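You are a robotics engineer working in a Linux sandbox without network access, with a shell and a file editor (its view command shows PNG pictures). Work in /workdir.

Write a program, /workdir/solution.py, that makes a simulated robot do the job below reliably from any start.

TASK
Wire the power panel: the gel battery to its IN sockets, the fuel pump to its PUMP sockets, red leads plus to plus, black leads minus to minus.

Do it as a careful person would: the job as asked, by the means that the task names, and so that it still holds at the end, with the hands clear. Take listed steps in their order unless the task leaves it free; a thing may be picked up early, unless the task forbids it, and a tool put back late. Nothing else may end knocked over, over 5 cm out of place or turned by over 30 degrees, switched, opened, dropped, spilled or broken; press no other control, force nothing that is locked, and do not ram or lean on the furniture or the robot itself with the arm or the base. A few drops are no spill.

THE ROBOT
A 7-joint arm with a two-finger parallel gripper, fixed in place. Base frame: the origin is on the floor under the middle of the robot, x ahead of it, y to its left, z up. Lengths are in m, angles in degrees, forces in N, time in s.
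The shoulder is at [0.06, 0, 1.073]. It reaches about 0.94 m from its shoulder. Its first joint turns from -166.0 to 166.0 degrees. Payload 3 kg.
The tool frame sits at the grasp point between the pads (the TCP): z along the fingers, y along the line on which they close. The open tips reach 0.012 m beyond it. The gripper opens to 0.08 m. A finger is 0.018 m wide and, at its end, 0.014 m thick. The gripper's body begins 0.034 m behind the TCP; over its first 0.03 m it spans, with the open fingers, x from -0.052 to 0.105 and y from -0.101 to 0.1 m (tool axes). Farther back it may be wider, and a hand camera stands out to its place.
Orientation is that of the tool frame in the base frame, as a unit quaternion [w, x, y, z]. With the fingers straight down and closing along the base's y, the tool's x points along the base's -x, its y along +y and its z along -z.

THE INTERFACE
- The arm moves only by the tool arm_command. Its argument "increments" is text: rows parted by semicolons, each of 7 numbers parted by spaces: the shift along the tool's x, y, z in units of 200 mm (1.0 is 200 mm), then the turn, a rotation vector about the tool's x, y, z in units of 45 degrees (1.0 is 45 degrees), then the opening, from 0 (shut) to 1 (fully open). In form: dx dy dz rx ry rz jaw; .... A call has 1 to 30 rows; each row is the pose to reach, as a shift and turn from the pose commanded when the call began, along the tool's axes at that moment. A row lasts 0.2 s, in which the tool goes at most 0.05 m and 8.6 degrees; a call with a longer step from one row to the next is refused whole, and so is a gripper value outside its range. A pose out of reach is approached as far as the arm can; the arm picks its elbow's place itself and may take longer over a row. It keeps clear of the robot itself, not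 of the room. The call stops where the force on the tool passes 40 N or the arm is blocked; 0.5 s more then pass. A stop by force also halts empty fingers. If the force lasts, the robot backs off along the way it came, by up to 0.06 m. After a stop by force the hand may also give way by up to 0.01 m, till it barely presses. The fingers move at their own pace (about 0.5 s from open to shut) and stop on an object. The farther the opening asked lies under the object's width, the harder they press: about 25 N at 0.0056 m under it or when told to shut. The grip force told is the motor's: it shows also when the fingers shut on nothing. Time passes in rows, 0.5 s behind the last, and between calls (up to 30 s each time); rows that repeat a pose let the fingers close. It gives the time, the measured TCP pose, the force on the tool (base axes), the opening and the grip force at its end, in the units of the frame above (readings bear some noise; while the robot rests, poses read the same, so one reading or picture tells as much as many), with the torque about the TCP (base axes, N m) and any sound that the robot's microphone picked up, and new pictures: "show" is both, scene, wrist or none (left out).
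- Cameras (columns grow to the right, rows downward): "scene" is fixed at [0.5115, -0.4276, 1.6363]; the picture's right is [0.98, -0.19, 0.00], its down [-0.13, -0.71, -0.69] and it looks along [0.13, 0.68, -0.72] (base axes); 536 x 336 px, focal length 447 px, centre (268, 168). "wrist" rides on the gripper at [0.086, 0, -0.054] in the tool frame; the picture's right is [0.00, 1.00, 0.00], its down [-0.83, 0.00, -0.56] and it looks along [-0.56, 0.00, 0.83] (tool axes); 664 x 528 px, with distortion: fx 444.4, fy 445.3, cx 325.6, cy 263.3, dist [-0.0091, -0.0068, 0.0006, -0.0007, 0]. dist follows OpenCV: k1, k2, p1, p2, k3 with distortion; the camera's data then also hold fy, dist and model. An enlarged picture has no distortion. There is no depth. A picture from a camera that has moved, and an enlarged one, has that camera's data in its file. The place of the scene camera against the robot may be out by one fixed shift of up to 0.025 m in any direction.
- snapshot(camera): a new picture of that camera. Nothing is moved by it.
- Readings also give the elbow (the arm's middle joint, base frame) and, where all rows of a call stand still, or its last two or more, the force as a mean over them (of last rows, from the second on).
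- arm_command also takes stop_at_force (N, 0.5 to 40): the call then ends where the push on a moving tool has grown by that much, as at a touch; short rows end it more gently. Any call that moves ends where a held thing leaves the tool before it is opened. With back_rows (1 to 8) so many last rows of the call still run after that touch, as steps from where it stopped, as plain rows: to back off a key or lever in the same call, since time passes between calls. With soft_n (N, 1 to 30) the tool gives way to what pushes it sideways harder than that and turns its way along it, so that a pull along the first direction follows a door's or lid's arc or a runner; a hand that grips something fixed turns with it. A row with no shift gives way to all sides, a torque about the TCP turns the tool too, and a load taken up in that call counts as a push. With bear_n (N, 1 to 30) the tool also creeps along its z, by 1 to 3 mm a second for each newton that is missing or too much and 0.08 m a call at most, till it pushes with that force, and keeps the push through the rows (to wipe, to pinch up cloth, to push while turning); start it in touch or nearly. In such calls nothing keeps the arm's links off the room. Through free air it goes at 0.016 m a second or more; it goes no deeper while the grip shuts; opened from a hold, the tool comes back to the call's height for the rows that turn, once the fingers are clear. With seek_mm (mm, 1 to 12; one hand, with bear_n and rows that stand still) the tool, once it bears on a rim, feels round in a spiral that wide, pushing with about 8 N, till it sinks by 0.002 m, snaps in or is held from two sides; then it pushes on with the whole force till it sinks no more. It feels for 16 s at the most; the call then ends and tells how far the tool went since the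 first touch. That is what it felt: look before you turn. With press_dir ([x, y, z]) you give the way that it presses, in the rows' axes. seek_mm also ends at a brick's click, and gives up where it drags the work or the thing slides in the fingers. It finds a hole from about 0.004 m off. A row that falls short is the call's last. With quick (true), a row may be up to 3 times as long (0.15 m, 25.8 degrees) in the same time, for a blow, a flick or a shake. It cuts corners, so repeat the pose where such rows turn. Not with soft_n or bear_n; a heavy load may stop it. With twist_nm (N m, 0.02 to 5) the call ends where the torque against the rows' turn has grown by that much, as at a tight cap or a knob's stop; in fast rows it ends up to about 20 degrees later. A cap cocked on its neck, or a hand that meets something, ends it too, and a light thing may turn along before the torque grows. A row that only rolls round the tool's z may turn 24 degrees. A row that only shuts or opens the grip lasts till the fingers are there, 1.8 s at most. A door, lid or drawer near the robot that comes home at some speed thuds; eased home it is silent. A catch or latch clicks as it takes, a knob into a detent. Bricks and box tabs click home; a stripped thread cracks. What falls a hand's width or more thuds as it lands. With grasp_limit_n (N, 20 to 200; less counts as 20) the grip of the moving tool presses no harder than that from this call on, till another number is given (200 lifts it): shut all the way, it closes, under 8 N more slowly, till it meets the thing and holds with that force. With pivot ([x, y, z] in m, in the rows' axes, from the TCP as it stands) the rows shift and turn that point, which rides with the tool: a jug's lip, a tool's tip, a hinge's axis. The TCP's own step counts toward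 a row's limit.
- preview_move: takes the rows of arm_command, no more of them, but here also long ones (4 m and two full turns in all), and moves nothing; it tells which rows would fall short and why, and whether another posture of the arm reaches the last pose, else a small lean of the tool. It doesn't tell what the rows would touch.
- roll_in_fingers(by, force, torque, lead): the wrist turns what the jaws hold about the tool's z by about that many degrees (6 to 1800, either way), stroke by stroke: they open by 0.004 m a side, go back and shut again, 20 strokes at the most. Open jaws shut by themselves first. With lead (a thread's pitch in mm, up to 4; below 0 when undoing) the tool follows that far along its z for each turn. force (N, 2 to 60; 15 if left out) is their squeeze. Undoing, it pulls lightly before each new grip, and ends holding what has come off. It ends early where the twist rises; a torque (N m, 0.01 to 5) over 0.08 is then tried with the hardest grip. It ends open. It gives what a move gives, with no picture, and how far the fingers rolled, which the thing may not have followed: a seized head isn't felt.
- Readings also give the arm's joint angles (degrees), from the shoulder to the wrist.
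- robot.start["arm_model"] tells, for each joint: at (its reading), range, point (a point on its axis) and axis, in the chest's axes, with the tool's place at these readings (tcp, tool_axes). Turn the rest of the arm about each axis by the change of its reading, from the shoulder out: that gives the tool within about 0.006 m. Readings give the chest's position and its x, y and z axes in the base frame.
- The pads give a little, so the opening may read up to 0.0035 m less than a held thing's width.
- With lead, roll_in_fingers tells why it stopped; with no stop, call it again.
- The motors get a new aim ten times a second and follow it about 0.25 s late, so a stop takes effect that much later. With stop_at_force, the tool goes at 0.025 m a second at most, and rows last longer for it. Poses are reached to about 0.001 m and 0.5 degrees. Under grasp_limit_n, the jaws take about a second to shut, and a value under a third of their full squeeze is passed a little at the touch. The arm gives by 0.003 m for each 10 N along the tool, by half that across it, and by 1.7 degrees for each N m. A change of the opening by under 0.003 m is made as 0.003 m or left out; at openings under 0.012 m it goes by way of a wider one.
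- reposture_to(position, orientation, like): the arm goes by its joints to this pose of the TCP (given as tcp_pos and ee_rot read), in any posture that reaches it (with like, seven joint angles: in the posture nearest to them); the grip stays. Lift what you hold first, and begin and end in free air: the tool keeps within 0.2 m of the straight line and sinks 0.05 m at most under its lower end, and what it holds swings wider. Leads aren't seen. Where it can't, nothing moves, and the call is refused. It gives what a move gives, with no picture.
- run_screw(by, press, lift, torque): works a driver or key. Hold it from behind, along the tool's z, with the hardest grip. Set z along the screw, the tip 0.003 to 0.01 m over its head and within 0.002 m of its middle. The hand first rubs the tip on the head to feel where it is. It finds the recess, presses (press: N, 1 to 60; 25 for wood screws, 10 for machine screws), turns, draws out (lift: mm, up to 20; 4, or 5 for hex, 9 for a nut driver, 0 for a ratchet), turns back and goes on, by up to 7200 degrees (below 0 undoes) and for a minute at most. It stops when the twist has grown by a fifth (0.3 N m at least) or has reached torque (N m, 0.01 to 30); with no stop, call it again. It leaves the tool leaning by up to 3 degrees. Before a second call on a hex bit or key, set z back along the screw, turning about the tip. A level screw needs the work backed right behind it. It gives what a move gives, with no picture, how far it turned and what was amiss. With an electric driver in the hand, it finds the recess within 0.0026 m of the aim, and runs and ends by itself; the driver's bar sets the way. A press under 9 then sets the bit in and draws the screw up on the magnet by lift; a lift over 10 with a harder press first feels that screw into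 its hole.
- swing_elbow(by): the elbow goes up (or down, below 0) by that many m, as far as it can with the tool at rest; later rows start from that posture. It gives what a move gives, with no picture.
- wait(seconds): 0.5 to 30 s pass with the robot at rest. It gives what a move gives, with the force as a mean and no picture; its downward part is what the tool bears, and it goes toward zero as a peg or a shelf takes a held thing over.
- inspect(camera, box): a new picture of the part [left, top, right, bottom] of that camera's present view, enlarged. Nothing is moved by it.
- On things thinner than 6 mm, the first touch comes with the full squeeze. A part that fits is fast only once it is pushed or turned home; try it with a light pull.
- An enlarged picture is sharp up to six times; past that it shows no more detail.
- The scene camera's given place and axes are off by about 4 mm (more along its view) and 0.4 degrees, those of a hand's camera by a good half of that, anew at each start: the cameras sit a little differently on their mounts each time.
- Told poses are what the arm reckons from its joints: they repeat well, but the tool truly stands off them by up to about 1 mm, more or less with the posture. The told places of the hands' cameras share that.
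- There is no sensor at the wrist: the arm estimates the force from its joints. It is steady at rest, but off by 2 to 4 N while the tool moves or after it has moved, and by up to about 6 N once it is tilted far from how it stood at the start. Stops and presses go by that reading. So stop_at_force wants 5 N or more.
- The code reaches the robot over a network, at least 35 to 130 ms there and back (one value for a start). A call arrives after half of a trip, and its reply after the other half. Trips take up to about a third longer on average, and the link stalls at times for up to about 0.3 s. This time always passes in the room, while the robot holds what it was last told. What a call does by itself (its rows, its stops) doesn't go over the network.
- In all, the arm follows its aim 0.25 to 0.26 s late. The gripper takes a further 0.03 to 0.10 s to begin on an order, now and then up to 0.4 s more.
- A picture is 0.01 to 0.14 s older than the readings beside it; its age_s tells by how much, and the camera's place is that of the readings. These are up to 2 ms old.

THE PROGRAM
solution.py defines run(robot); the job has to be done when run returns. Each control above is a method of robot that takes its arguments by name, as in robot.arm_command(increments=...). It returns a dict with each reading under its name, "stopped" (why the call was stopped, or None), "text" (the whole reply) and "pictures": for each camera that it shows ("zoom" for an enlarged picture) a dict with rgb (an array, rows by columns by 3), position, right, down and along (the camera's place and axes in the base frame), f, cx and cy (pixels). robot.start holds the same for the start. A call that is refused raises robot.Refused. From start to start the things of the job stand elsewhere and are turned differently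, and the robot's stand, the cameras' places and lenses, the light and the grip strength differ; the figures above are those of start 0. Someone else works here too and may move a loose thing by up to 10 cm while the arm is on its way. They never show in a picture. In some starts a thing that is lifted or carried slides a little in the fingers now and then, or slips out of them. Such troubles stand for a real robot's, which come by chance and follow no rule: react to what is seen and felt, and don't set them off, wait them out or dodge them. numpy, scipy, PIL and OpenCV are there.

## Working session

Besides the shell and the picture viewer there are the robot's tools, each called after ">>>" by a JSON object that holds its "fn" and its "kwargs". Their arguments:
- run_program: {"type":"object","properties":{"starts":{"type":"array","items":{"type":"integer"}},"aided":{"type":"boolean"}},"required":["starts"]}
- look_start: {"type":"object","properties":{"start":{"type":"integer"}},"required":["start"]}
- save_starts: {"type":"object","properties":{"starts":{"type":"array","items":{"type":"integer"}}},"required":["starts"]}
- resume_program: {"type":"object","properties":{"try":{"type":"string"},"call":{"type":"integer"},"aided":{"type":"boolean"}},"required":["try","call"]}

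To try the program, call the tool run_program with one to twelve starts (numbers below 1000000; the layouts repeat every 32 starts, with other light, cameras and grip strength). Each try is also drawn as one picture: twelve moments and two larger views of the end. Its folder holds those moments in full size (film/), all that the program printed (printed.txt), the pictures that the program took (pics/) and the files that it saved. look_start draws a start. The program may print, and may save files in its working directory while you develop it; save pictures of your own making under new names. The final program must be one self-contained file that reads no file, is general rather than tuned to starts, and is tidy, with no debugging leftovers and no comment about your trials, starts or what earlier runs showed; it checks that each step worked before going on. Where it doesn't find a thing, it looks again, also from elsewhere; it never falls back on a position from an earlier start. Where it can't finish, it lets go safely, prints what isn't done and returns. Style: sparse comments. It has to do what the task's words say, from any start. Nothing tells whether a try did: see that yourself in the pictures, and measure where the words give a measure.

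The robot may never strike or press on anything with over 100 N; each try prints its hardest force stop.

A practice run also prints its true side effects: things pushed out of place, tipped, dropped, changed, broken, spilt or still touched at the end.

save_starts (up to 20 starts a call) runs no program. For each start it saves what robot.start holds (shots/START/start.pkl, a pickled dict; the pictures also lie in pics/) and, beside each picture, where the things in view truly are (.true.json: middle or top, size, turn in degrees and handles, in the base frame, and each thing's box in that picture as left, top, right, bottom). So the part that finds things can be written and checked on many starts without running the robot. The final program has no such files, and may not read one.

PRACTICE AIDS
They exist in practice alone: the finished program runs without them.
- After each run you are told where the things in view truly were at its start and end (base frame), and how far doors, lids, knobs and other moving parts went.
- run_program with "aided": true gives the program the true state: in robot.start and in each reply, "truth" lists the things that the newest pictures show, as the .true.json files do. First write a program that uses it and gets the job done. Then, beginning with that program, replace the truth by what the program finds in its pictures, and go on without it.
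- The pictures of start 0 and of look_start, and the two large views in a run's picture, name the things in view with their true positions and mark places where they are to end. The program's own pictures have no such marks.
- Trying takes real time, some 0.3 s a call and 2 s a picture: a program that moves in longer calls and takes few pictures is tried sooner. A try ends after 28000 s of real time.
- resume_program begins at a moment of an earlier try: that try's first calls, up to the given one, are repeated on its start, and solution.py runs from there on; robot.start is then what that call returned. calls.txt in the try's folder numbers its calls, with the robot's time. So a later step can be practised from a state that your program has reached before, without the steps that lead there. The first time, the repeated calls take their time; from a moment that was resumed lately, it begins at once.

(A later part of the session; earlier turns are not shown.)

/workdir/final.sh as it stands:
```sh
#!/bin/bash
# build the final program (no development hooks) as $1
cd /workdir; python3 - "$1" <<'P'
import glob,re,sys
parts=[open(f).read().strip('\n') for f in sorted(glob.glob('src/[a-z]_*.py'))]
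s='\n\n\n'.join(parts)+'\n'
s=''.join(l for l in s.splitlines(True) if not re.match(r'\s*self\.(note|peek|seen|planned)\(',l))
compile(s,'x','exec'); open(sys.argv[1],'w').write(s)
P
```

```bash
cd /workdir && ./final.sh cand.py && wc cand.py && sed -n 1,420p cand.py
```

```text
 1435  9610 76509 cand.py
"""Wire the power panel: battery to IN, fuel pump to PUMP, red to plus, black to minus.

Lengths are in metres. The fixture frame has its origin on the bench under the GLOW plus
socket, x along the row of boxes, y into their front faces and z up.
"""
import contextlib
import itertools

import cv2
import numpy as np
from scipy import ndimage, sparse
from scipy.optimize import least_squares
from scipy.sparse.csgraph import dijkstra
from scipy.spatial.distance import cdist
from scipy.spatial.transform import Rotation

RIGHT, AHEAD, UP = np.eye(3)
BENCH_HEIGHT = 0.82
SOCKET_HEIGHT = 0.048
PAIR_PITCH = 0.034
PLUS_X = {"battery": -0.220, "IN": -0.095, "GLOW": 0.0, "PUMP": 0.095, "fuel pump": 0.230}

# Leads 0 and 1 go to the battery, 2 and 3 to the pump. A lead's left plug is 2 * lead, its right one 2 * lead + 1.
COLOURS = ("red", "black", "red", "black")
SOCKETS = [(name, sign) for pair in (("battery", "IN"), ("PUMP", "fuel pump")) for sign in ("plus", "minus") for name in pair]
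SOCKET_X = np.array([PLUS_X[name] + PAIR_PITCH * (sign == "minus") for name, sign in SOCKETS])


def turn_z(angle):
    c, s = np.cos(angle), np.sin(angle)
    return np.array([[c, -s, 0.0], [s, c, 0.0], [0.0, 0.0, 1.0]])


def grid(*axes):
    return np.stack(np.meshgrid(*axes, indexing="ij"), -1).reshape(-1, len(axes))


class Frame:
    def __init__(self, origin=(0.0, 0.0, 0.0), axes=np.eye(3)):
        self.origin, self.axes = np.array(origin, float), axes

    def local(self, point):
        return (np.asarray(point, float) - self.origin) @ self.axes

    def world(self, point):
        return self.origin + np.asarray(point, float) @ self.axes.T


class View:
    """A picture with its camera, placed in the given frame."""

    def __init__(self, picture, frame=Frame(), shift=(0.0, 0.0, 0.0)):
        self.picture = picture
        self.rgb = np.asarray(picture["rgb"], np.float32)
        u, _, vt = np.linalg.svd(np.array([picture[k] for k in ("right", "down", "along")], float))
        self.axes = u @ vt @ frame.axes
        self.eye = frame.local(picture["position"]) + np.asarray(shift) @ self.axes
        self.focal = np.array([picture["f"], picture.get("fy", picture["f"])])
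        self.centre = np.array([picture["cx"], picture["cy"]])
        self.dist = np.array(picture.get("dist", np.zeros(5)), float)

    def pixels(self, points):
        q = (np.asarray(points, float) - self.eye) @ self.axes.T
        depth = np.maximum(q[..., 2], 1e-3)
        x, y = q[..., 0] / depth, q[..., 1] / depth
        r2 = np.minimum(x * x + y * y, 2.0)
        k1, k2, p1, p2, k3 = self.dist
        gain = 1 + r2 * (k1 + r2 * (k2 + r2 * k3))
        xd = x * gain + 2 * p1 * x * y + p2 * (r2 + 2 * x * x)
        yd = y * gain + p1 * (r2 + 2 * y * y) + 2 * p2 * x * y
        return np.stack([xd, yd], -1) * self.focal + self.centre

    def rays(self, pixels):
        matrix = np.array([[self.focal[0], 0, self.centre[0]], [0, self.focal[1], self.centre[1]], [0, 0, 1]])
        flat = cv2.undistortPoints(np.array(pixels, float).reshape(-1, 1, 2), matrix, self.dist).reshape(-1, 2)
        return (np.c_[flat, np.ones(len(flat))] @ self.axes).reshape(np.shape(pixels)[:-1] + (3,))

    def on_plane(self, pixels, axis, level):
        rays = self.rays(pixels)
        return self.eye + rays * ((level - self.eye[axis]) / rays[..., axis])[..., None]

    def sees(self, points, margin=0):
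        px = self.pixels(points)
        return np.all((px >= margin) & (px <= np.array(self.rgb.shape[1::-1]) - 1 - margin), -1)

    def sample(self, points, image=None):
        return pick(self.rgb if image is None else image, self.pixels(points))


def pick(image, pixels):
    """Bilinear values of an image at any array of pixels."""
    flat = np.clip(pixels, -10, 4000).astype(np.float32).reshape(-1, 2)
    rows = np.pad(flat, ((0, -len(flat) % 512), (0, 0))).reshape(-1, 512, 2)
    values = cv2.remap(image, rows, None, cv2.INTER_LINEAR, borderMode=cv2.BORDER_REPLICATE)
    return values.reshape((-1,) + image.shape[2:])[:len(flat)].reshape(pixels.shape[:-1] + image.shape[2:])


def blur(image, sigma):
    return cv2.GaussianBlur(image, (0, 0), sigma)


def ramp(value, low, high):
    return np.clip((value - low) / (high - low), 0, 1)


def redness(rgb):
    return (rgb[..., 0] - np.maximum(rgb[..., 1], rgb[..., 2])) / (rgb[..., 0] + 25)


def find_fixture(view):
    """Rough frame of the row of boxes, from the yellow pump and the blue panel beside it."""
    rgb = blur(view.rgb, 0.8)
    red, green, blue = np.moveaxis(rgb, -1, 0)
    top = rgb.max(-1) + 20
    yellow = ramp((green - blue) / top, 0.3, 0.45) * ramp(green / (red + 1), 0.62, 0.72)
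    navy = ramp((blue - red) / top, 0.15, 0.35)
    plain = 1 - ramp(np.ptp(rgb, axis=-1) / top, 0.15, 0.3)
    wood = ramp((red - blue) / top, 0.15, 0.3)
    maps = [blur(m, 1.0) for m in (yellow, navy, plain, wood)]
    heights = [0.02, 0.05, 0.08]
    parts = [
        (0, grid(np.linspace(0.198, 0.293, 6), [0], heights), 2.0),
        (1, grid(np.linspace(-0.116, 0.151, 12), [0], heights), 2.0),
        (2, grid(np.linspace(-0.11, 0.145, 10), [0.012, 0.045], [0.097]), 1.0),
        (2, grid(np.linspace(0.205, 0.285, 4), [0.012, 0.035], [0.097]), 0.5),
        (2, grid(np.linspace(-0.295, -0.16, 6), [0], heights), 0.5),
        (2, grid(np.linspace(-0.12, 0.3, 12), [-0.022], [0]), 1.0),
        (3, grid(np.linspace(-0.31, 0.31, 14), [-0.005], [0.006]), 0.5),
    ]

    def best_of(poses):
        cos, sin = np.cos(poses[:, 2:]), np.sin(poses[:, 2:])
        total = np.zeros(len(poses))
        for index, points, weight in parts:
            x, y, z = points.T
            world = np.stack([poses[:, :1] + cos * x - sin * y, poses[:, 1:2] + sin * x + cos * y,
                              np.tile(BENCH_HEIGHT + z, (len(poses), 1))], -1)
            total += weight * (view.sample(world, maps[index]) * view.sees(world)).mean(1)
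        facing = (poses[:, 1] - view.eye[1]) * cos[:, 0] - (poses[:, 0] - view.eye[0]) * sin[:, 0] > 0
        total *= facing / sum(weight for *_, weight in parts)
        return total.max(), poses[total.argmax()]

    count, _, stats, centres = cv2.connectedComponentsWithStats((yellow > 0.5).astype(np.uint8))
    found = []
    for k in sorted(range(1, count), key=lambda k: -stats[k, cv2.CC_STAT_AREA])[:4]:
        pump = view.on_plane(centres[k], 2, BENCH_HEIGHT + 0.055)
        if np.hypot(*pump[:2]) > 1.3:
            continue
        dx, dy, yaw = grid(np.arange(0.215, 0.28, 0.01), np.arange(-0.02, 0.041, 0.01), np.radians(np.arange(0, 360, 2))).T
        poses = np.c_[pump[0] - np.cos(yaw) * dx + np.sin(yaw) * dy, pump[1] - np.sin(yaw) * dx - np.cos(yaw) * dy, yaw]
        steps = np.arange(-4, 5)
        found.append(best_of(best_of(poses)[1] + grid(steps * 0.003, steps * 0.003, steps * 0.008)))
    score, pose = max(found, key=lambda item: item[0], default=(0, None))
    return (Frame([pose[0], pose[1], BENCH_HEIGHT], turn_z(pose[2])), score) if score > 0.7 else (None, score)


def peak(scores):
    """Place of the highest score, to a fraction of a cell."""
    index = np.array(np.unravel_index(scores.argmax(), scores.shape))
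    place = index.astype(float)
    for axis, step in enumerate(np.eye(scores.ndim, dtype=int)):
        if 0 < index[axis] < scores.shape[axis] - 1:
            before, middle, after = (scores[tuple(index + k * step)] for k in (-1, 0, 1))
            place[axis] += 0.5 * (before - after) / min(before - 2 * middle + after, -1e-9)
    return place


def find_ring(view, image, guess, reach, bands, cell):
    """Middle of the pattern of (inner radius, outer radius, value) bands near `guess` on the front face."""
    half = round(1.25 * bands[-1][1] / cell)
    span = half + round(reach / cell)
    radius = np.hypot(*np.ogrid[-half:half + 1, -half:half + 1]) * cell
    template = sum(value * ((radius >= inner) & (radius < outer)) for inner, outer, value in bands)
    steps = np.arange(-span, span + 1) * cell
    patch = view.sample(guess + grid(steps, [0], steps).reshape(len(steps), len(steps), 3), image)
    scores = cv2.matchTemplate(patch, blur(template.astype(np.float32), 1.5), cv2.TM_CCOEFF_NORMED)
    dx, dz = (peak(scores) - (span - half)) * cell
    centre = guess + [dx, 0, dz]
    return centre if scores.max() > 0.68 and view.sees(centre, 25) else None


def fit_rings(views, offset):
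    """Shift and turn of the row of red rings, looked for around an offset; None if too few of them show."""
    seen = []
    for view in views:
        red = redness(view.rgb)
        for ring in grid(list(PLUS_X.values()), [0], [SOCKET_HEIGHT]):
            centre = find_ring(view, red, ring + offset, 0.035, [(0.0045, 0.009, 1)], 0.0003) if view.sees(ring + offset) else None
            if centre is not None:
                seen.append((view, ring, view.pixels(centre)))
    if len({ring[0] for _, ring, _ in seen}) < 4:
        return None

    def errors(q):
        return np.concatenate([view.pixels(q[:3] + turn_z(q[3]) @ ring) - pixel for view, ring, pixel in seen])

    fit = least_squares(errors, np.r_[offset, 0], loss="soft_l1", x_scale=0.01)
    matched = {ring[0] for (_, ring, _), miss in zip(seen, fit.fun.reshape(-1, 2)) if np.hypot(*miss) < 4}
    return fit.x if len(matched) >= 4 and abs(fit.x[2]) < 0.012 else None


def refine_fixture(frame, views):
    """The fixture frame from wrist pictures that are placed in a rough one, or None."""
    for offset in sorted(grid(np.arange(-2, 3) * 0.045, np.arange(-3, 4) * 0.03, [0]), key=np.linalg.norm):
        fit = fit_rings(views, offset)
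        if fit is not None:
            closer = fit_rings(views, fit[:3])
            fit = fit if closer is None else closer
            return Frame(frame.world(fit[:3]), frame.axes @ turn_z(fit[3]))
    return None


def find_hole(view, guess):
    return find_ring(view, view.rgb.mean(-1), guess, 0.004, [(0, 0.0023, -0.8), (0.0025, 0.0032, 1)], 0.0001)


def camera_shift(views, gap):
    """Error of the hand camera's told place, from the edges between the white fingers and their pads.

    The views are given in the tool frame.
    """
    slope = sum(cv2.Sobel(blur(np.log(view.rgb.mean(-1) + 20), 1.0), cv2.CV_32F, 1, 0) for view in views)
    edge = np.r_[grid([0.009], [gap / 2 + 0.0094], np.linspace(-0.004, 0.007, 16)),
                 grid(np.linspace(-0.003, 0.007, 16), [gap / 2 + 0.008], [-0.0062])]
    points, side = np.r_[edge, edge * [1, -1, 1]], np.repeat([1, -1], len(edge))
    view = views[0]

    def contrast(shifts, image):
        return (view.sample(points - (shifts @ view.axes)[..., None, :], image) * side).mean(-1)

    across, along = np.arange(-14, 15) * 0.0005, np.arange(-28, 29) * 0.0005
    shifts = grid(across, across, along)
    best = shifts[contrast(shifts, blur(slope, 1.5)).argmax()]
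    for step in (0.0002, 0.00004):
        shifts = best + grid(*[np.arange(-6, 7) * step] * 3)
        best = shifts[contrast(shifts, slope).argmax()]
    return best


# A plug's pose is (x, y, yaw, height). Its own y runs from the cord to the pin's tip.
PLUG_HALF_WIDTH, PLUG_ROUNDING = 0.006, 0.0017
PLUG_REAR, PLUG_FRONT, PLUG_TIP, PLUG_TAIL = -0.021, 0.005, 0.021, -0.031
SEATED_Y = -0.006


def wrap(angle):
    return (angle + np.pi) % (2 * np.pi) - np.pi


def plug_points(poses, points):
    x, y, yaw, height = np.moveaxis(np.asarray(poses, float)[..., None], -2, 0)
    across, along, up = np.moveaxis(np.asarray(points, float), -1, 0)
    cos, sin = np.cos(yaw), np.sin(yaw)
    return np.stack([x + cos * across - sin * along, y + sin * across + cos * along, height + up], -1)


def plug_axis(poses, along):
    return plug_points(poses, grid([0], along, [0]))


def poses_around(pose, step):
    steps = np.arange(-3, 4) * step
    return pose + grid(steps, steps, 50 * steps, [0])


def apart(pose, other):
    """Least distance between the axes of two plug bodies."""
    along = np.linspace(PLUG_REAR, PLUG_FRONT, 7)
    return np.linalg.norm(plug_axis(pose, along)[:, None] - plug_axis(other, along), axis=-1).min()


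class BenchPicture:
    """Finds plugs and cords in a picture of the bench."""

    def __init__(self, view):
        self.view = view
        self.log = blur(np.log(view.rgb + 8), 0.6)
        r, g, b = np.moveaxis(blur(view.rgb, 0.7), -1, 0)
        red = (r - g - np.maximum(g - b, 0)) / (r + 25)
        shade = self.off_bench(self.log.mean(-1))
        tint = self.off_bench(blur(self.log[..., 2] - self.log[..., 1], 1.3))
        black = np.maximum(ramp(-shade, 0.08, 0.35), ramp(-tint, 0.01, 0.04) * (1 - ramp(shade, 0.35, 0.5)))
        self.maps = {"red": ramp(red * (r / 255 + 0.1), 0.06, 0.13), "black": black * (1 - ramp(red, 0.06, 0.13))}
        self.red = blur(self.maps["red"], 1.3)
        self.dark = blur(self.log[..., 0], 0.9)
        self.found = {}

    @staticmethod
    def off_bench(image):
        return image - cv2.resize(ndimage.median_filter(blur(image, 2)[::8, ::8], 13), image.shape[::-1])

    def edge_score(self, poses, reach, pin):
        """How well all parts of a plug's outline show at each pose."""
        sight = plug_points(poses, [[0, -0.008, 0]])[:, 0] - self.view.eye
        across = np.cos(poses[:, 2]) * sight[:, 0] + np.sin(poses[:, 2]) * sight[:, 1]
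        normal = np.stack([-sight[:, 2], 0 * across, across], -1)[:, None] / np.hypot(across, sight[:, 2])[:, None, None]
        corner = (PLUG_HALF_WIDTH - PLUG_ROUNDING) * np.sign(normal) + PLUG_ROUNDING * normal
        steps = np.linspace(0, 1, 5)[:, None]
        along = np.array([0.0, 1.0, 0.0])
        parts = []
        for side in (-1, 1):
            parts += [((-0.018 + 0.02 * steps) * along + side * corner, normal),
                      ((0.012 + 0.007 * steps) * along + side * 0.002 * normal, normal),
                      ((-0.0255 - 0.005 * steps) * along + side * (0.0038 - 0.001 * steps) * normal, normal)]
        for y in (PLUG_FRONT - 0.0005, PLUG_REAR + 0.0005):
            parts.append(((steps - 0.5) * [0.008, 0, 0] + [0, y, 0.0055] + 0 * normal, along + 0 * normal))
        points = np.concatenate([p for p, _ in parts], 1)
        offsets = reach * np.concatenate([n + 0 * p for p, n in parts], 1)
        step = (self.view.sample(plug_points(poses, points + offsets), self.log)
                - self.view.sample(plug_points(poses, points - offsets), self.log))
        step = np.sqrt((step ** 2).mean(-1))
        strength = (step / (step + 0.2)).reshape(len(poses), len(parts), -1).mean(-1)
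        return np.exp(np.average(np.log(strength + 0.02), 1, [2, pin, 1, 2, pin, 1, 2 * pin, 2]))

    def colour_score(self, poses, colour, pin):
        """How well the body and cone have the colour, and how much the pin shines."""
        def values(xs, ys, z, image):
            return self.view.sample(plug_points(poses, grid(xs, ys, [z])), image).reshape(len(poses), len(xs), -1)

        body = values([-0.0035, 0, 0.0035], [-0.017, -0.008, 0.001], 0.006, self.maps[colour]).mean((1, 2))
        cone = values([0], [-0.026, -0.029, -0.032], 0.001, self.maps[colour]).mean((1, 2))
        left, *middle, right = values([-0.004, -0.0008, 0, 0.0008, 0.004], np.linspace(0.01, 0.018, 4), 0.001,
                                      self.log[..., 1].copy()).swapaxes(0, 1)
        shine = ramp(np.max(middle, 0) - np.maximum(left, right), 0.05, 0.35).mean(-1)
        filled = body ** 2 if colour == "red" else np.sqrt(np.minimum(2 * body, 1))
        return filled * np.sqrt(np.minimum(1.5 * cone, 1)) * (0.4 + 0.6 * shine if pin else 1)

    def fit(self, poses, colour, pin=True):
        """Score and pose of the best plug among or next to the poses; `pin` tells whether its pin should show."""
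        scores = self.edge_score(poses, 0.0013, pin) * self.colour_score(poses, colour, pin)
        pose = poses[scores.argmax()]
        if scores.max() > 0.15:
            for step, reach in ((0.0006, 0.0008), (0.00025, 0.0006)):
                poses = poses_around(pose, step)
                pose = poses[self.edge_score(poses, reach, pin).argmax()]
        return float((self.edge_score(pose[None], 0.0011, pin) * self.colour_score(pose[None], colour, pin))[0]), pose

    def plug_in(self, x, colour):
        """Score and pose of a plug that sticks in the socket at x."""
        poses = grid(x + np.arange(-1, 2) * 0.001, SEATED_Y + np.arange(-14, 3) * 0.001, [-0.04, 0, 0.04], [SOCKET_HEIGHT])
        score, pose = self.fit(poses, colour, False)
        top = plug_points(pose, grid([0], np.linspace(-0.018, 0.003, 22), [PLUG_HALF_WIDTH]))
        mottle = np.abs(np.diff(self.view.sample(top, self.log) @ [[1, 1], [0, 0], [0, -1]], axis=0)).sum()
        return score * self.view.sees(top).all() * (1 - ramp(mottle, 1.8, 2.4)), pose

    def cord_score(self, points, normal, colour):
        """How well a cord of the colour shows at the points, running across `normal`."""
        if colour == "red":
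            return self.view.sample(points, self.red)
        beside = [np.maximum(*(self.view.sample(points + side * reach * normal, self.dark) for reach in (0.0038, 0.007)))
                  for side in (-1, 1)]
        depth = np.maximum(np.minimum(*beside) - self.view.sample(points, self.dark) - 0.02, 0)
        return np.minimum(1.3 * depth / (depth + 0.1), 1) * self.view.sees(points)

    def cord_map(self, colour):
        if colour == "red":
            return self.red
        return ramp(cv2.morphologyEx(self.dark, cv2.MORPH_BLACKHAT, np.ones((13, 13))), 0.05, 0.25)

    def blobs(self, colour):
        """Poses where a patch of the colour has about a plug body's shape."""
        xs, ys = np.arange(-0.5, 0.5, 0.0015), np.arange(-0.26, 0.08, 0.0015)
        points = grid(xs, ys, [PLUG_HALF_WIDTH]).reshape(len(xs), len(ys), 3)
        free = (points[..., 1] < -0.008) | (np.abs(points[..., 0]) > 0.33)
        flat = (self.view.sample(points, self.maps[colour]) * self.view.sees(points) * free).astype(np.float32)
        dx, dy = np.mgrid[-15:16, -15:16] * 0.0015
        yaws, responses = np.radians(np.arange(0, 180, 15)), []
        for yaw in yaws:
            across, along = np.abs(dx * np.cos(yaw) + dy * np.sin(yaw)), np.abs(dy * np.cos(yaw) - dx * np.sin(yaw))
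            inside, beside = (across < 0.0065) & (along < 0.014), (across > 0.011) & (across < 0.016) & (along < 0.014)
            responses.append(cv2.filter2D(flat, -1, inside / inside.sum() - 0.5 * beside / beside.sum()))
        best = np.max(responses, 0)
        i, j = np.nonzero((best == ndimage.maximum_filter(best, 11)) & (best > 0.35))
        order = np.argsort(-best[i, j])[:24]
        return np.c_[xs[i], ys[j], yaws[np.argmax(responses, 0)[i, j]]][order]

    def plugs(self, colour):
        """Scores and poses of the loose plugs of one colour."""
        if colour in self.found:
            return self.found[colour]
        tries = grid(np.arange(-4, 5) * 0.0015, np.arange(-7, 8) * 0.002, np.radians([-18, -9, 0, 9, 18]))
        found = []
        for x, y, yaw in self.blobs(colour):
            poses = []
            for heading in (yaw, yaw + np.pi):
                body = [x, y] + tries[:, :2] @ turn_z(heading)[:2, :2].T
                yaws = wrap(heading + tries[:, 2])
                poses.append(np.c_[body + 0.008 * np.c_[-np.sin(yaws), np.cos(yaws)], yaws, np.full(len(yaws), PLUG_HALF_WIDTH)])
            found.append(self.fit(np.concatenate(poses), colour))
        kept = self.found[colour] = []
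        for score, pose in sorted(found, key=lambda item: -item[0]):
            whole = self.view.sees(plug_axis(pose, [PLUG_TIP, PLUG_TAIL]), 4).all()
            corners = plug_points(pose, grid([-0.004, 0.004], [PLUG_REAR, PLUG_FRONT], [0]))
            on_board = np.any((corners[:, 1] > -0.008) & (np.abs(corners[:, 0]) < 0.32))
            if score > 0.2 and whole and not on_board and all(apart(pose, other) > 0.0115 for _, other in kept):
                kept.append((score, pose))
        return kept


CORD_LENGTH, CORD_WAVE = 0.264, -0.67
PAIRS = list(itertools.combinations(range(4), 2))


def is_in(plugs):
    return plugs[..., 3] == SOCKET_HEIGHT


def socket_of(plug):
    return np.abs(SOCKET_X - plug[0]).argmin()


def cord_shapes(ends, count=32):
    """For each (left, right) pair of plugs, the cord that is bent least from its wavy U at rest."""
    tails = plug_axis(ends, [PLUG_TAIL])[:, :, 0]
    s, orders = (np.arange(count) + 0.5) / count, np.arange(1, 7)
    modes = np.sin(np.pi * np.outer(orders, s)) / orders[:, None]
    rest = ends[:, :1, 2] - np.pi / 2 + (np.pi + ends[:, 1:, 2] - ends[:, :1, 2]) * s + CORD_WAVE * np.sin(4 * np.pi * s)
    bend = np.zeros((len(ends), len(orders)))
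    for _ in range(14):
        heading = rest + bend @ modes
```

```bash
cd /workdir && sed -n 420,900p cand.py
```

```text
        heading = rest + bend @ modes
        steps = np.stack([np.cos(heading), np.sin(heading)], 1) * CORD_LENGTH / count
        miss = tails[:, 1, :2] - tails[:, 0, :2] - steps.sum(-1)
        slope = np.stack([-steps[:, 1], steps[:, 0]], 1) @ modes.T
        pull = np.linalg.solve(slope @ slope.swapaxes(1, 2) + 1e-7 * np.eye(2), miss[..., None] + slope @ bend[..., None])
        bend += np.clip((slope.swapaxes(1, 2) @ pull)[..., 0] - bend, -0.5, 0.5)
    s = np.linspace(0, 1, count + 1)
    flat = np.pad(steps.cumsum(-1), ((0, 0), (0, 0), (1, 0))) + tails[:, 0, :2, None] + miss[..., None] * s
    return np.concatenate([flat.swapaxes(1, 2), cord_heights(ends, s)[..., None]], -1)


def cord_heights(ends, s):
    """Height along cords: they stand out stiffly from a plug that is in its socket, and else lie on the bench."""
    lifts = [is_in(ends[..., end, None, :]) * np.interp(run, [0, 0.25, 0.62, 0.76], [0.045, 0.034, 0.021, 0])
             for end, run in enumerate((s, 1 - s))]
    return 0.003 + np.hypot(*lifts)


def resample(curve, count):
    run = np.r_[0, np.linalg.norm(np.diff(curve, axis=0), axis=1).cumsum()]
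    return np.stack([np.interp(np.linspace(0, run[-1], count), run, values) for values in curve.T], -1), run[-1]


def sideways(curve):
    normal = np.cross(np.gradient(curve, axis=0), UP)
    return normal / (np.linalg.norm(normal, axis=1, keepdims=True) + 1e-9)


def cheapest_way(picture, colour, ends):
    """A first guess at a cord of any shape: the way from plug to plug that keeps best to cord-like pixels."""
    cost = 1.03 - picture.cord_map(colour)[::2, ::2]
    index = np.arange(cost.size).reshape(cost.shape)
    steps = [(0, 1), (1, 0), (1, 1), (1, -1)]
    source = np.tile(index[1:-1, 1:-1].ravel(), len(steps))
    target = np.concatenate([np.roll(index, np.negative(step), (0, 1))[1:-1, 1:-1].ravel() for step in steps])
    weight = (cost.flat[source] + cost.flat[target]) * np.repeat(np.hypot(*np.transpose(steps)), len(source) // len(steps))
    pixels = np.clip(picture.view.pixels(plug_axis(ends, [PLUG_TAIL])[:, 0]) / 2, 1, np.array(cost.shape[::-1]) - 2)
    first, last = index[tuple(np.round(pixels).astype(int).T[::-1])]
    _, previous = dijkstra(sparse.csr_matrix((weight, (source, target)), (cost.size,) * 2), False, last, True)
    way = [first]
    while previous[way[-1]] >= 0:
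        way.append(previous[way[-1]])
    way = resample(2.0 * np.transpose(np.unravel_index(way, cost.shape)[::-1]), 49)[0]
    way[1:-1] = ndimage.gaussian_filter1d(way, 1.0, axis=0, mode="nearest")[1:-1]
    return picture.view.on_plane(way, 2, cord_heights(ends, np.linspace(0, 1, len(way))))


def trace_cord(picture, colour, cord):
    """How well a cord near the guessed one shows in the picture, and its course."""
    for cell, reach, stiffness in ((0.0012, 34, 1.0), (0.0007, 14, 1.0), (0.0004, 10, 2.0)):
        normal, offsets = sideways(cord), np.arange(-reach, reach + 1) * cell
        points = cord[:, None] + offsets[:, None] * normal[:, None]
        gain = picture.cord_score(points, normal[:, None], colour)
        swerve = stiffness * ((offsets[:, None] - offsets) / 0.0055) ** 2
        total, links = -swerve[reach] * 100, []
        for row in gain[1:]:
            links.append((total - swerve).argmax(1))
            total = (total - swerve).max(1) + row
        way = [reach]
        for link in links[::-1]:
            way.append(link[way[-1]])
        rows = np.arange(len(cord))
        cord, shown = points[rows, way[::-1]], gain[rows, way[::-1]]
        cord[1:-1] = ndimage.gaussian_filter1d(cord, 0.7, axis=0, mode="nearest")[1:-1]
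        cord, length = resample(cord, len(cord))
    return float(shown.mean() - 4 * max(abs(length - CORD_LENGTH) - 0.012, 0)), cord


class Lead:
    """A lead as seen: its plugs from left to right, and the cord between them."""

    def __init__(self, colour, plugs, pictures):
        self.colour = colour
        self.plugs = np.array(sorted(plugs, key=lambda plug: socket_of(plug) % 2 - 0.5 if is_in(plug) else plug[0]))
        self.seated = is_in(self.plugs)
        guess = cord_shapes(self.plugs[None], 48)[0]
        self.picture = max(pictures, key=lambda picture: picture.view.sees(guess, 10).mean()
                           - np.linalg.norm(picture.view.eye[:2] - guess[:, :2].mean(0)))
        self.score, self.cord = trace_cord(self.picture, colour, guess)
        if self.score < 0.8:
            score, cord = trace_cord(self.picture, colour, cheapest_way(self.picture, colour, self.plugs))
            if score - 0.1 > self.score:
                self.score, self.cord = score - 0.1, cord
        self.clear = self.score > 0.65 or self.seated.all()

    def unbroken(self, point, reach):
        """Whether a red lead shows without a gap near a point, so that no black one passes over it there."""
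        line = resample(self.strand()[1:-1], 600)[0]
        lines = line + np.linspace(-0.005, 0.005, 11)[:, None, None] * sideways(line)
        red = (self.picture.view.sample(lines) @ [1, -0.5, -0.5]).max(0)[np.linalg.norm(line - point, axis=1) < reach]
        return red.min() > 0.7 * np.percentile(red, 70)

    def strand(self):
        """The lead from pin to pin, drawn on from each plug along the way to the boxes."""
        fronts = plug_axis(self.plugs, [PLUG_FRONT])[:, 0]
        return np.vstack([fronts[0] + [0, 1, 0], fronts[0], self.cord, fronts[1], fronts[1] + [0, 1, 0]])


def find_leads(pictures, colour, seated, recalled, heaped):
    """The two leads of a colour, the left one first, or None.

    `seated`: scores and poses of plugs in sockets. `recalled`: poses of plugs that may lie hidden under a cord.
    `heaped`: whether two plugs may be taken to lie on each other if nothing else fits.
    """
    plugs = list(seated)
    sighted = [(score - 0.3 * np.linalg.norm(picture.view.eye[:2] - pose[:2]) - 0.3 * (pose[1] > -0.02), pose)
               for picture in pictures for score, pose in picture.plugs(colour)]
    for score, pose in sorted(sighted, key=lambda item: -item[0]):
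        if len(plugs) < 7 + len(seated) // 2 and all(apart(pose, plug) > 0.0115 for _, plug in plugs[len(seated):]):
            plugs.append((score, pose))
    plugs += [(0.15, pose) for pose in recalled
              if all(np.linalg.norm((pose - plug) * [1, 1, 0.01, 1]) > 0.005 for _, plug in plugs)]
    leads, scores = {}, {}
    for i, j in itertools.combinations(range(len(plugs)), 2):
        ends = np.array([plugs[i][1], plugs[j][1]])
        if np.linalg.norm(np.diff(plug_axis(ends, [PLUG_TAIL]), axis=0)) < CORD_LENGTH + 0.005:
            lead = Lead(colour, ends, pictures)
            unlikely = lead.seated.all() and socket_of(ends[0]) // 2 != socket_of(ends[1]) // 2
            leads[i, j], scores[i, j] = lead, lead.score + plugs[i][0] + plugs[j][0] - unlikely
    overlap = [[apart(pose, other) <= 0.0115 for _, other in plugs] for _, pose in plugs]
    choices = [(sum(overlap[i][j] for i, j in itertools.combinations(a + b, 2)), -scores[a] - scores[b], a, b)
               for a, b in itertools.combinations(leads, 2)]
    for overlaps, _, a, b in sorted(choices):
        if overlaps == 0 or overlaps == 1 and heaped and leads[a].clear and leads[b].clear:
            return sorted((leads[a], leads[b]), key=lambda lead: lead.plugs[:, 0].mean() + 10 * lead.plugs[lead.seated, 0].sum())
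    return None


def crossings(first, second):
    """Where two leads cross: the steps along the first and along the second, and whether the first is on top."""
    a, b = first.strand(), second.strand()
    da, db, offset = np.diff(a, axis=0)[:, None], np.diff(b, axis=0)[None], b[None, :-1] - a[:-1, None]
    turn = np.cross(da, db)[..., 2] + 1e-15
    ta, tb = np.cross(offset, db)[..., 2] / turn, np.cross(offset, da)[..., 2] / turn
    for m, n in np.argwhere((ta >= 0) & (ta < 1) & (tb >= 0) & (tb < 1)):
        on_a, on_b = a[m] + ta[m, n] * da[m, 0], b[n] + tb[m, n] * db[0, n]
        reach = 0.008 + 0.6 * abs(on_a[2] - on_b[2])
        if m in (0, len(a) - 2) or n in (0, len(b) - 2):
            on_top = m in (0, len(a) - 2)
        elif first.colour == second.colour:
            on_top = on_a[2] > on_b[2]
        else:
            on_top = first.unbroken(on_a, reach) if first.colour == "red" else not second.unbroken(on_b, reach)
        yield m + ta[m, n], n + tb[m, n], on_top


def end_marks(crossed, fronts):
    """Whole numbers for the four plugs of two leads that tell how these are tangled (a Fox colouring).

    A cord keeps its number until it passes under another, whose number is the mean of its old and new one.
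    """
    unders = [[crossing[k] for crossing in crossed if crossing[2] == k] for k in (0, 1)]
    size = len(crossed) + 2

    def piece(k, step):
        return k * (len(unders[0]) + 1) + sum(under < step for under in unders[k])

    rules = np.zeros((len(crossed), size))
    for rule, crossing in zip(rules, crossed):
        k = int(crossing[2])
        np.add.at(rule, [piece(k, crossing[k]), piece(k, crossing[k]) + 1, piece(1 - k, crossing[1 - k])], [1, 1, -2])
    marks = np.array([0] + [round((-1) ** k * np.linalg.det(np.delete(rules, [0, k], 1))) for k in range(1, size)])
    order = np.argsort(fronts)
    steps = np.diff(marks[[0, len(unders[0]), len(unders[0]) + 1, -1]][order][:3])
    u, v = steps // max(np.gcd(*steps), 1)
    return np.array([0, u, u + v, v])[np.argsort(order)]


def twist(marks, i, j):
    """0 for two leads that are clear of each other, 1 if they cross once, more if they are hooked together."""
    return np.ptp(np.concatenate([marks[..., 2 * i:2 * i + 2, j], marks[..., 2 * j:2 * j + 2, i]], -1), axis=-1) - 1


def carry_over(marks, p, passed):
    """Bring marks up to date after plug p was carried over the plugs that are flagged in `passed`."""
    own = marks[..., p // 2]
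    marks[..., p // 2] = np.where(passed, 2 * np.repeat(marks[..., p, :], 2, -1) - own, own)


class Tangle:
    """How the leads are tangled: each plug's mark against each other lead, and 1 or -1 as a lead lies on or under another.

    A hook hardly shows where cords touch without a clean crossing; there, one that is known from `before` counts.
    """

    def __init__(self, leads, before=None, moved=None):
        self.fronts = np.concatenate([plug_axis(lead.plugs, [PLUG_FRONT])[:, 0, 0] for lead in leads])
        self.marks, self.layers, self.crossed = np.zeros((8, 4), int), np.zeros((4, 4), int), {}
        known, swapped = before.after(moved, self.fronts) if before else (self.marks, np.ones((8, 8), bool))
        for i, j in PAIRS:
            plugs, against = [2 * i, 2 * i + 1, 2 * j, 2 * j + 1], [j, j, i, i]
            crossed = self.crossed[i, j] = list(crossings(leads[i], leads[j]))
            self.marks[plugs, against] = end_marks(crossed, self.fronts[plugs])
            touching = np.sum(cdist(*(resample(leads[k].cord[:, :2], 264)[0] for k in (i, j))).min(1) < 0.0055)
            doubtful = touching > 16 * len(crossed) and twist(known, i, j) > twist(self.marks, i, j)
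            if (doubtful or touching and COLOURS[i] == COLOURS[j]) and not swapped[np.ix_(plugs, plugs)].any():
                self.marks[plugs, against] = known[plugs, against]
            if twist(self.marks, i, j) == 1:
                self.layers[i, j] = 1 if self.marks[2 * i, j] == self.marks[2 * i + 1, j] else -1
            elif twist(self.marks, i, j) == 0 and crossed:
                self.layers[i, j] = 1 if crossed[0][2] else -1
        self.layers -= self.layers.T

    def after(self, moved, fronts):
        """The marks after one plug was moved, and which other plugs have changed places besides."""
        swapped = (self.fronts[:, None] < self.fronts) != (fronts[:, None] < fronts)
        marks = self.marks.copy()
        if moved is not None:
            carry_over(marks, moved, swapped[moved])
            others = np.arange(8) != moved ^ 1
            swapped[moved, others] = swapped[others, moved] = False
        return marks, swapped

    def knot(self, leads, stalled):
        """Two leads that swapping plugs won't part, the one that is nearer to its sockets first; or None."""
        done, knots = [lead.seated.all() for lead in leads], []
        for i, j in PAIRS:
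            turns, crossed = twist(self.marks, i, j), len(self.crossed[i, j])
            bearable = 2 if i // 2 == j // 2 else 0 if done[i] or done[j] else 1
            if (turns > bearable or stalled and crossed) and not (done[i] and done[j]):
                knots.append((turns - bearable, crossed, i, j))
        ways = [np.abs(lead.plugs[:, 0] - xs).mean() - lead.seated.sum() for lead, xs in zip(leads, SOCKET_X.reshape(4, 2))]
        return sorted(max(knots)[2:], key=ways.__getitem__) if knots else None


HAND_TILT = np.radians(21)
GRIP_BACK, FINGER, FINGER_DROP = 0.0145, 0.014, 0.0144
GRIP_HEIGHT, HIGH_GRIP_HEIGHT, CORD_GRIP_HEIGHT = 0.0165, 0.0195, 0.0152
LAY_Y, BENCH_EDGE_Y = -0.062, -0.19
MOVE_COST = 0.7
HAND_POINTS = np.vstack([
    grid([-0.03, -0.01, 0.01, 0.03], np.linspace(-0.103, 0.103, 21), [-0.034, -0.06, -0.09]),
    grid([-0.052], [-0.03, 0, 0.03], [-0.042, -0.078]),
    grid([0.065, 0.085, 0.105], np.linspace(-0.024, 0.024, 5), [-0.048, -0.09]),
    grid([-0.009, 0.009], [-0.027, -0.013, 0.013, 0.027], [0.012, -0.01]),
])


def hand_axes(yaw=0.0, tilt=HAND_TILT):
    """Tool axes in the fixture frame: fingers down and leant forward by `tilt`, camera behind them."""
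    s, c = np.sin(tilt), np.cos(tilt)
    return turn_z(yaw) @ np.array([[0, -1, 0], [-c, 0, s], [-s, 0, -c]])


def hand_hits(grip):
    """Whether the hand at a grip (x, y, yaw, height, gap) would hit the boxes, and a plug in each socket."""
    x, y, z = (grip[[0, 1, 3]] + HAND_POINTS @ hand_axes(grip[2]).T).T
    boxes = (np.abs(x) < 0.308) & (y > -0.003) & (z < 0.112) | (np.abs(x) < 0.328) & (y > -0.011) & (z < 0.011)
    plugs = (np.abs(x - SOCKET_X[:, None]) < 0.012) & (y > -0.031) & (y < 0) & (np.abs(z - SOCKET_HEIGHT) < 0.008)
    return boxes.any(), plugs.any(1)


def body_grips(plugs, skew=0.0, height=GRIP_HEIGHT):
    """Grips on the bodies of plugs, with the hand turned against them by `skew`."""
    x, y, _ = np.moveaxis(plug_axis(plugs, [-GRIP_BACK])[..., 0, :], -1, 0)
    gap = 2 * PLUG_HALF_WIDTH / np.cos(skew) + 0.018 * np.abs(np.tan(skew)) + 0.01
    return np.stack(np.broadcast_arrays(x, y, plugs[..., 2] + skew, height, gap), -1)


def grip_choices(lead, end):
    """Grips on a plug's body or on the cord behind it, their costs, and which are firm enough to plug it in."""
    skews, heights = grid(np.radians([0, -8, 8, -16, 16, -24, 24]), [GRIP_HEIGHT, HIGH_GRIP_HEIGHT]).T
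    grips, costs = list(body_grips(lead.plugs[end], skews, heights)), list(2 * skews ** 2 + 0.3 * (heights > GRIP_HEIGHT))
    cord = resample(lead.cord[::1 - 2 * end], 33)[0]
    for k, skew in itertools.product((1, 2, 4, 6), (0, -0.5, 0.5)):
        dx, dy, _ = cord[k - 1] - cord[k + 1]
        grips.append([*cord[k, :2], np.arctan2(-dx, dy) + skew, CORD_GRIP_HEIGHT, 0.018 + 0.012 * abs(skew)])
        costs.append(2 + 0.2 * k + abs(skew) + 4 * (cord[k, 1] < BENCH_EDGE_Y) + 4 * (cord[k, 2] > 0.005))
    grips, costs = np.array(grips), np.array(costs)
    backward = np.abs(wrap(grips[:, 2])) > np.radians(95)
    grips[:, 2] = wrap(grips[:, 2] + np.pi * backward)
    return grips, costs, (grips[:, 3] == GRIP_HEIGHT) & ~backward


def laying_grip(grip, plug, spot):
    """Where a grip has to go to bring its plug to a spot, or as near to that as the hand can."""
    if grip[3] > CORD_GRIP_HEIGHT and abs(wrap(grip[2] - plug[2])) < 0.5:
        return body_grips(spot, 0.0, grip[3])
    yaw = np.clip(grip[2] + wrap(spot[2] - plug[2]), -1.4, 1.4)
    grip = np.r_[spot[:2] + turn_z(yaw - grip[2])[:2, :2] @ (grip[:2] - plug[:2]), yaw, grip[3:]]
    while hand_hits(grip)[0] or hand_hits(grip)[1].any():
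        grip[1] -= 0.005
    return grip


def spot_before(plug):
    return np.array([plug[0], LAY_Y, 0, PLUG_HALF_WIDTH])


def lead_points(ends, cords):
    """Points along whole leads, as (x, y, height, radius)."""
    bodies = plug_axis(ends, [0.018, 0.009, 0.001, -0.008, -0.017, -0.026])
    points = np.concatenate([bodies[:, 0], cords, bodies[:, 1, ::-1]], 1)
    radii = np.array([0.002, 0.002, 0.006, 0.006, 0.006, 0.004])
    radii = np.r_[radii, np.full(cords.shape[1], 0.002), radii[::-1]]
    return np.concatenate([points, radii[:, None] + 0 * points[..., :1]], -1)


def offsets_from(poses, points):
    dx, dy, yaw = points[..., 0] - poses[..., :1], points[..., 1] - poses[..., 1:2], poses[..., 2:3]
    return dx * np.cos(yaw) + dy * np.sin(yaw), dy * np.cos(yaw) - dx * np.sin(yaw)


def snag_risk(grips, points, margin):
    """Cost of what lies or hangs where the fingers come down."""
    across, along = offsets_from(grips, points)
    height, radius = points[..., 2], points[..., 3]
    along = along + (height - GRIP_HEIGHT) * np.tan(HAND_TILT)
    depth = radius + np.minimum(grips[..., 4:] / 2 + FINGER - np.abs(across), 0.011 - np.abs(along))
    raised = ramp(height, 0.008, 0.016)
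    weight = np.where(radius > 0.003, 12, 2.2 + 1.8 * raised) * ramp(height + radius + FINGER_DROP - grips[..., 3:4], -0.001, 0.004)
    return (weight * (0.25 * ramp(depth, -margin - 0.008 * raised, 0) ** 2 + 0.75 * ramp(depth, -0.002, 0.005))).max(-1)


def hook_risk(plugs, points):
    """Cost of raised cords above a plug's pin and body."""
    across, along = offsets_from(plugs, points)
    depth = np.minimum(0.008 - np.abs(across), 0.021 - np.abs(along))
    return (0.8 * ramp(points[..., 2], 0.008, 0.016) * ramp(depth, -0.012, -0.002)).max(-1)


def way_in(grip, plug, points):
    """Where beside a grip to come down and go up, so that no raised cord gets between the fingers or onto the pin."""
    raised = np.vstack([points[points[:, 2] > 0.012], [9, 9, 0, 0]])
    shifts = grid(np.arange(-4, 5) * 0.012, np.arange(-4, 1) * 0.012, [0]) @ turn_z(grip[2]).T
    grips, plugs = grip + np.pad(shifts, ((0, 0), (0, 2))), plug[:3] + shifts
    costs = snag_risk(grips, raised, 0.004) + 3 * hook_risk(plugs, raised) + 15 * np.linalg.norm(shifts, axis=1)
    return shifts[np.argmin(costs + [50 * hand_hits(other)[0] for other in grips])]


def footprints(points, reach):
    """One row for each set of points: the cells of the bench that they cover, widened by `reach` cells."""
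    cells = np.clip(np.round(points[..., :2] / 0.007).astype(int) + 100, 1, 198) @ [200, 1]
    cells = (cells[..., None] + grid(*[np.arange(-reach, reach + 1)] * 2) @ [200, 1]).reshape(len(points), -1)
    row_starts = np.arange(len(cells) + 1) * cells.shape[1]
    return sparse.csr_matrix((np.ones(cells.size), cells.ravel(), row_starts), (len(cells), 200 ** 2))


def all_twists(marks):
    return np.stack([twist(marks, i, j) for i, j in PAIRS], -1)


def best_of_kinds(costs, kinds, count):
    """The cheapest entries, thinned so that no kind crowds out the others."""
    order = np.lexsort((costs, kinds))
    rank = np.arange(len(order)) - np.searchsorted(kinds[order], kinds[order])
    return order[np.argsort(costs[order] + 2 * np.log1p(rank))[:count]]


class Planner:
    """Beam search for an order of moves that lifts no lead from under another and leaves none hooked together.

    A move puts one plug in its socket or lays it down on one of a row of spots; it is taken out of its
    socket again only to unhook its lead. Each plug's places are numbered: where it is now, the spots, its
    socket. A state holds the eight places. `tried` lists the earlier moves, so that one which didn't
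    help isn't made again: the plug's number, where it and its partner lay, the grip and the goal.
    """

    def __init__(self, leads, tangle, tried):
        spots = grid(np.arange(-0.38, 0.37, 0.02), [LAY_Y], [0], [PLUG_HALF_WIDTH])
        self.plugs = plugs = np.concatenate([lead.plugs for lead in leads])
        self.places = np.array([[plug, *spots, [x, SEATED_Y, 0, SOCKET_HEIGHT]] for plug, x in zip(plugs, SOCKET_X)])
        self.home = len(spots) + 1
        self.start = np.where(is_in(plugs), self.home, 0)[None]
        self.marks, self.layers = tangle.marks[None].astype(np.int16), tangle.layers[None].astype(np.int8)
        self.points = lead_points(plugs.reshape(4, 2, 4), np.array([resample(lead.cord, 33)[0] for lead in leads]))
        self.fronts = plug_axis(self.places, [PLUG_FRONT])[..., 0, 0]
        self.grips, self.grip_costs, self.firm = map(np.array, zip(*(grip_choices(leads[p // 2], p % 2) for p in range(8))))
        hits = [[hand_hits(grip) for grip in grips] for grips in self.grips]
        self.grip_costs += [[50 * boxes for boxes, _ in row] for row in hits]
        self.blocked = 12.0 * np.array([[seated for _, seated in row] for row in hits])
        size = self.home + 1
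        self.repeats, self.tried_here = np.zeros((8, size)), np.zeros(8, bool)
        for number, ends, choice, goal in tried:
            for p in (number, number ^ 4):
                own, partner = np.linalg.norm((plugs[[p, p ^ 1]] - ends)[:, :2], axis=1) < [0.012, 0.02]
                self.tried_here[p] |= own
                self.grip_costs[p, choice] += 0.5 * own
                self.repeats[p] += (0.5 if is_in(goal) else 1.5) * partner * (np.linalg.norm(self.places[p] - goal, axis=1) < 0.025)
        self.number = np.zeros((4, size, size), int)
        self.strain = np.full((4, 2, size, size), np.inf)
        self.spot_risk = np.zeros((4, size, size, 8, size), np.float32)
        self.grip_risk = np.zeros((4, size, size) + self.grip_costs.shape, np.float32)
        halves = [points[:, part] for points in map(self.tabulate, range(4), leads) for part in (np.s_[:24], np.s_[-24:])]
        narrow, wide = ([footprints(half, reach) for half in halves] for reach in (0, 1))
        self.touch = {(p, q): (narrow[p] @ wide[q].T).toarray() > 0 for p, q in itertools.permutations(range(8), 2)}
        self.to_go = np.array([self.cost_alone(i) for i in range(4)])

    def tabulate(self, i, lead):
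        """For each way in which a lead may lie: the cost of getting it so, how it hinders each plug, and its points."""
        a, b = grid(*[np.arange(self.home + 1)] * 2).T
        ends = np.stack([self.places[2 * i, a], self.places[2 * i + 1, b]], 1)
        span = np.diff(plug_axis(ends, [-0.015])[:, :, 0, :2], axis=1)[:, 0]
        gap, length = span[:, 0], np.linalg.norm(span, axis=1)
        now = (a == self.start[0, 2 * i]) & (b == self.start[0, 2 * i + 1])
        keep = (gap > 0.03) & (length < 0.225) | now
        a, b, ends, gap, length, now = (values[keep] for values in (a, b, ends, gap, length, now))
        self.number[i, a, b] = np.arange(len(a))
        for end, (own, other) in enumerate(((a, b), (b, a))):
            limit = np.where(other == self.home, 0.16, 0.148)
            self.strain[i, end, a, b] = (np.maximum(length - limit, 0) / 0.025) ** 2 + (np.maximum(0.08 - gap, 0) / 0.028) ** 2
            # A loose plug turns outward as the cord is stretched, and inward as it is squeezed.
            swing = 7 * (gap - np.where(own == 0, gap[now], 0.115)) * (own != self.home)
            ends[:, end, 2] += (1 - 2 * end) * np.clip(swing, -0.5, 0.7)
        cords = cord_shapes(ends)
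        cords[now] = resample(lead.cord, cords.shape[1])[0]
        points = lead_points(ends, cords)
        spots = self.places[0, 1:-1, None]
        on_spots = (snag_risk(body_grips(spots), points, 0.016) + hook_risk(spots, points)).T
        for p in range(8):
            others = points
            if p // 2 == i:
                own, others = ((a, points[:, 19:]), (b, points[:, :-19]))[p % 2]
                self.spot_risk[i, a, b, p, own] = snag_risk(body_grips(ends[:, p % 2]), others, 0.008) * (own != self.home)
            else:
                self.spot_risk[i, a, b, p, 1:-1] = on_spots
            self.grip_risk[i, a, b, p] = (snag_risk(self.grips[p, :, None], others, 0.006) + hook_risk(self.places[p, 0], others)).T
        return points

    def cost_alone(self, i):
        """Cost of plugging in one lead from each way in which it may lie, if there were no others."""
        a, b = np.indices(self.strain.shape[2:])
        cost = np.full(a.shape, 99.0)
        for _ in range(12):
            cost[-1, -1] = 0
            for end, own in enumerate((a, b)):
                p = 2 * i + end
                grips, spot = self.grip_costs[p] + self.grip_risk[i, :, :, p], self.spot_risk[i, a, b, p, own]
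                after = cost + self.strain[i, end]
                lay = np.where(own == 0, grips.min(-1), spot) + np.delete(after, [0, -1], end).min(end, keepdims=True)
                plug_in = np.where(own == 0, (grips + 99 * ~self.firm[p]).min(-1), spot) + after.take([-1], end)
                cost = np.minimum(cost, np.where(own == self.home, 99, MOVE_COST + np.minimum(lay, plug_in)))
        return cost

    def grip_table(self, states, p):
        """Cost of each grip on a plug that hasn't been moved yet."""
        return (self.grip_costs[p] + (states == self.home) @ self.blocked[p].T
                + sum(self.grip_risk[i, states[:, 2 * i], states[:, 2 * i + 1], p] for i in range(4)))

    def hindrance(self, states, p, firm=False):
        cost = sum(self.spot_risk[i, states[:, 2 * i], states[:, 2 * i + 1], p, states[:, p]] for i in range(4))
        unmoved = states[:, p] == 0
        cost[unmoved] = (self.grip_table(states[unmoved], p) + 99 * firm * ~self.firm[p]).min(1)
        return cost

    def contact(self, states, p, j):
        """Whether the half of a lead that ends in plug p touches each half of lead j."""
        own, other = (self.number[i, states[:, 2 * i], states[:, 2 * i + 1]] for i in (p // 2, j))
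        return np.stack([self.touch[p, q][own, other] for q in (2 * j, 2 * j + 1)], 1)

    def burden(self, states, layers, p):
        """Cost of lifting a plug while other leads lie on its own: its cord may scoop up their loose plugs."""
        cost = np.zeros(len(states))
        for j in set(range(4)) - {p // 2}:
            under, same_side = np.flatnonzero(layers[:, p // 2, j] < 0), p // 4 == j // 2
            scooping = np.where(states[under, 2 * j:2 * j + 2] == self.home, 1.5 if same_side else 8, 6)
            near, far = self.contact(states[under], p, j), self.contact(states[under], p ^ 1, j)
            cost[under] += np.maximum(near * scooping, far * (0.5 if same_side else 3)).max(1)
        return cost

    def moves(self, states, marks, layers, p):
        """Where one plug can go from each state: the parent's number, the new state, marks and layers, and the cost."""
        i, end = divmod(p, 2)
        strain = self.strain[i, 0].T[states[:, p + 1]] if end == 0 else self.strain[i, 1][states[:, p - 1]]
        twists = {j: twist(marks, i, j) for j in range(4) if j != i}
        seated = states[:, p] == self.home
        side_done = (states[:, i // 2 * 4:][:, :4] == self.home).all(1)
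        hooked = np.any([twists[j] > (i // 2 == j // 2) for j in twists], 0) & ~side_done
        allowed = np.isfinite(strain) & (hooked | ~seated)[:, None]
        allowed[:, 0] = allowed[seated, -1] = False
        parent, place = np.nonzero(allowed)
        plugged = place == self.home
        cost = (MOVE_COST + 4 * seated + self.burden(states, layers, p))[parent] + strain[parent, place]
        cost += np.where(plugged, self.hindrance(states, p, True)[parent], self.hindrance(states, p)[parent])
        fronts, after = self.fronts[np.arange(8), states][parent], self.fronts[p, place]
        new, marks, layers, way = states[parent], marks[parent], layers[parent], np.abs(after - fronts[:, p])
        cost += self.repeats[p, place] * (new[:, p ^ 1] == self.start[0, p ^ 1])
        new[:, p] = place
        cost += way + 0.7 * self.hindrance(new, p)
        carry_over(marks, p, (fronts < fronts[:, p, None]) != (fronts < after[:, None]))
        for j in twists:
```

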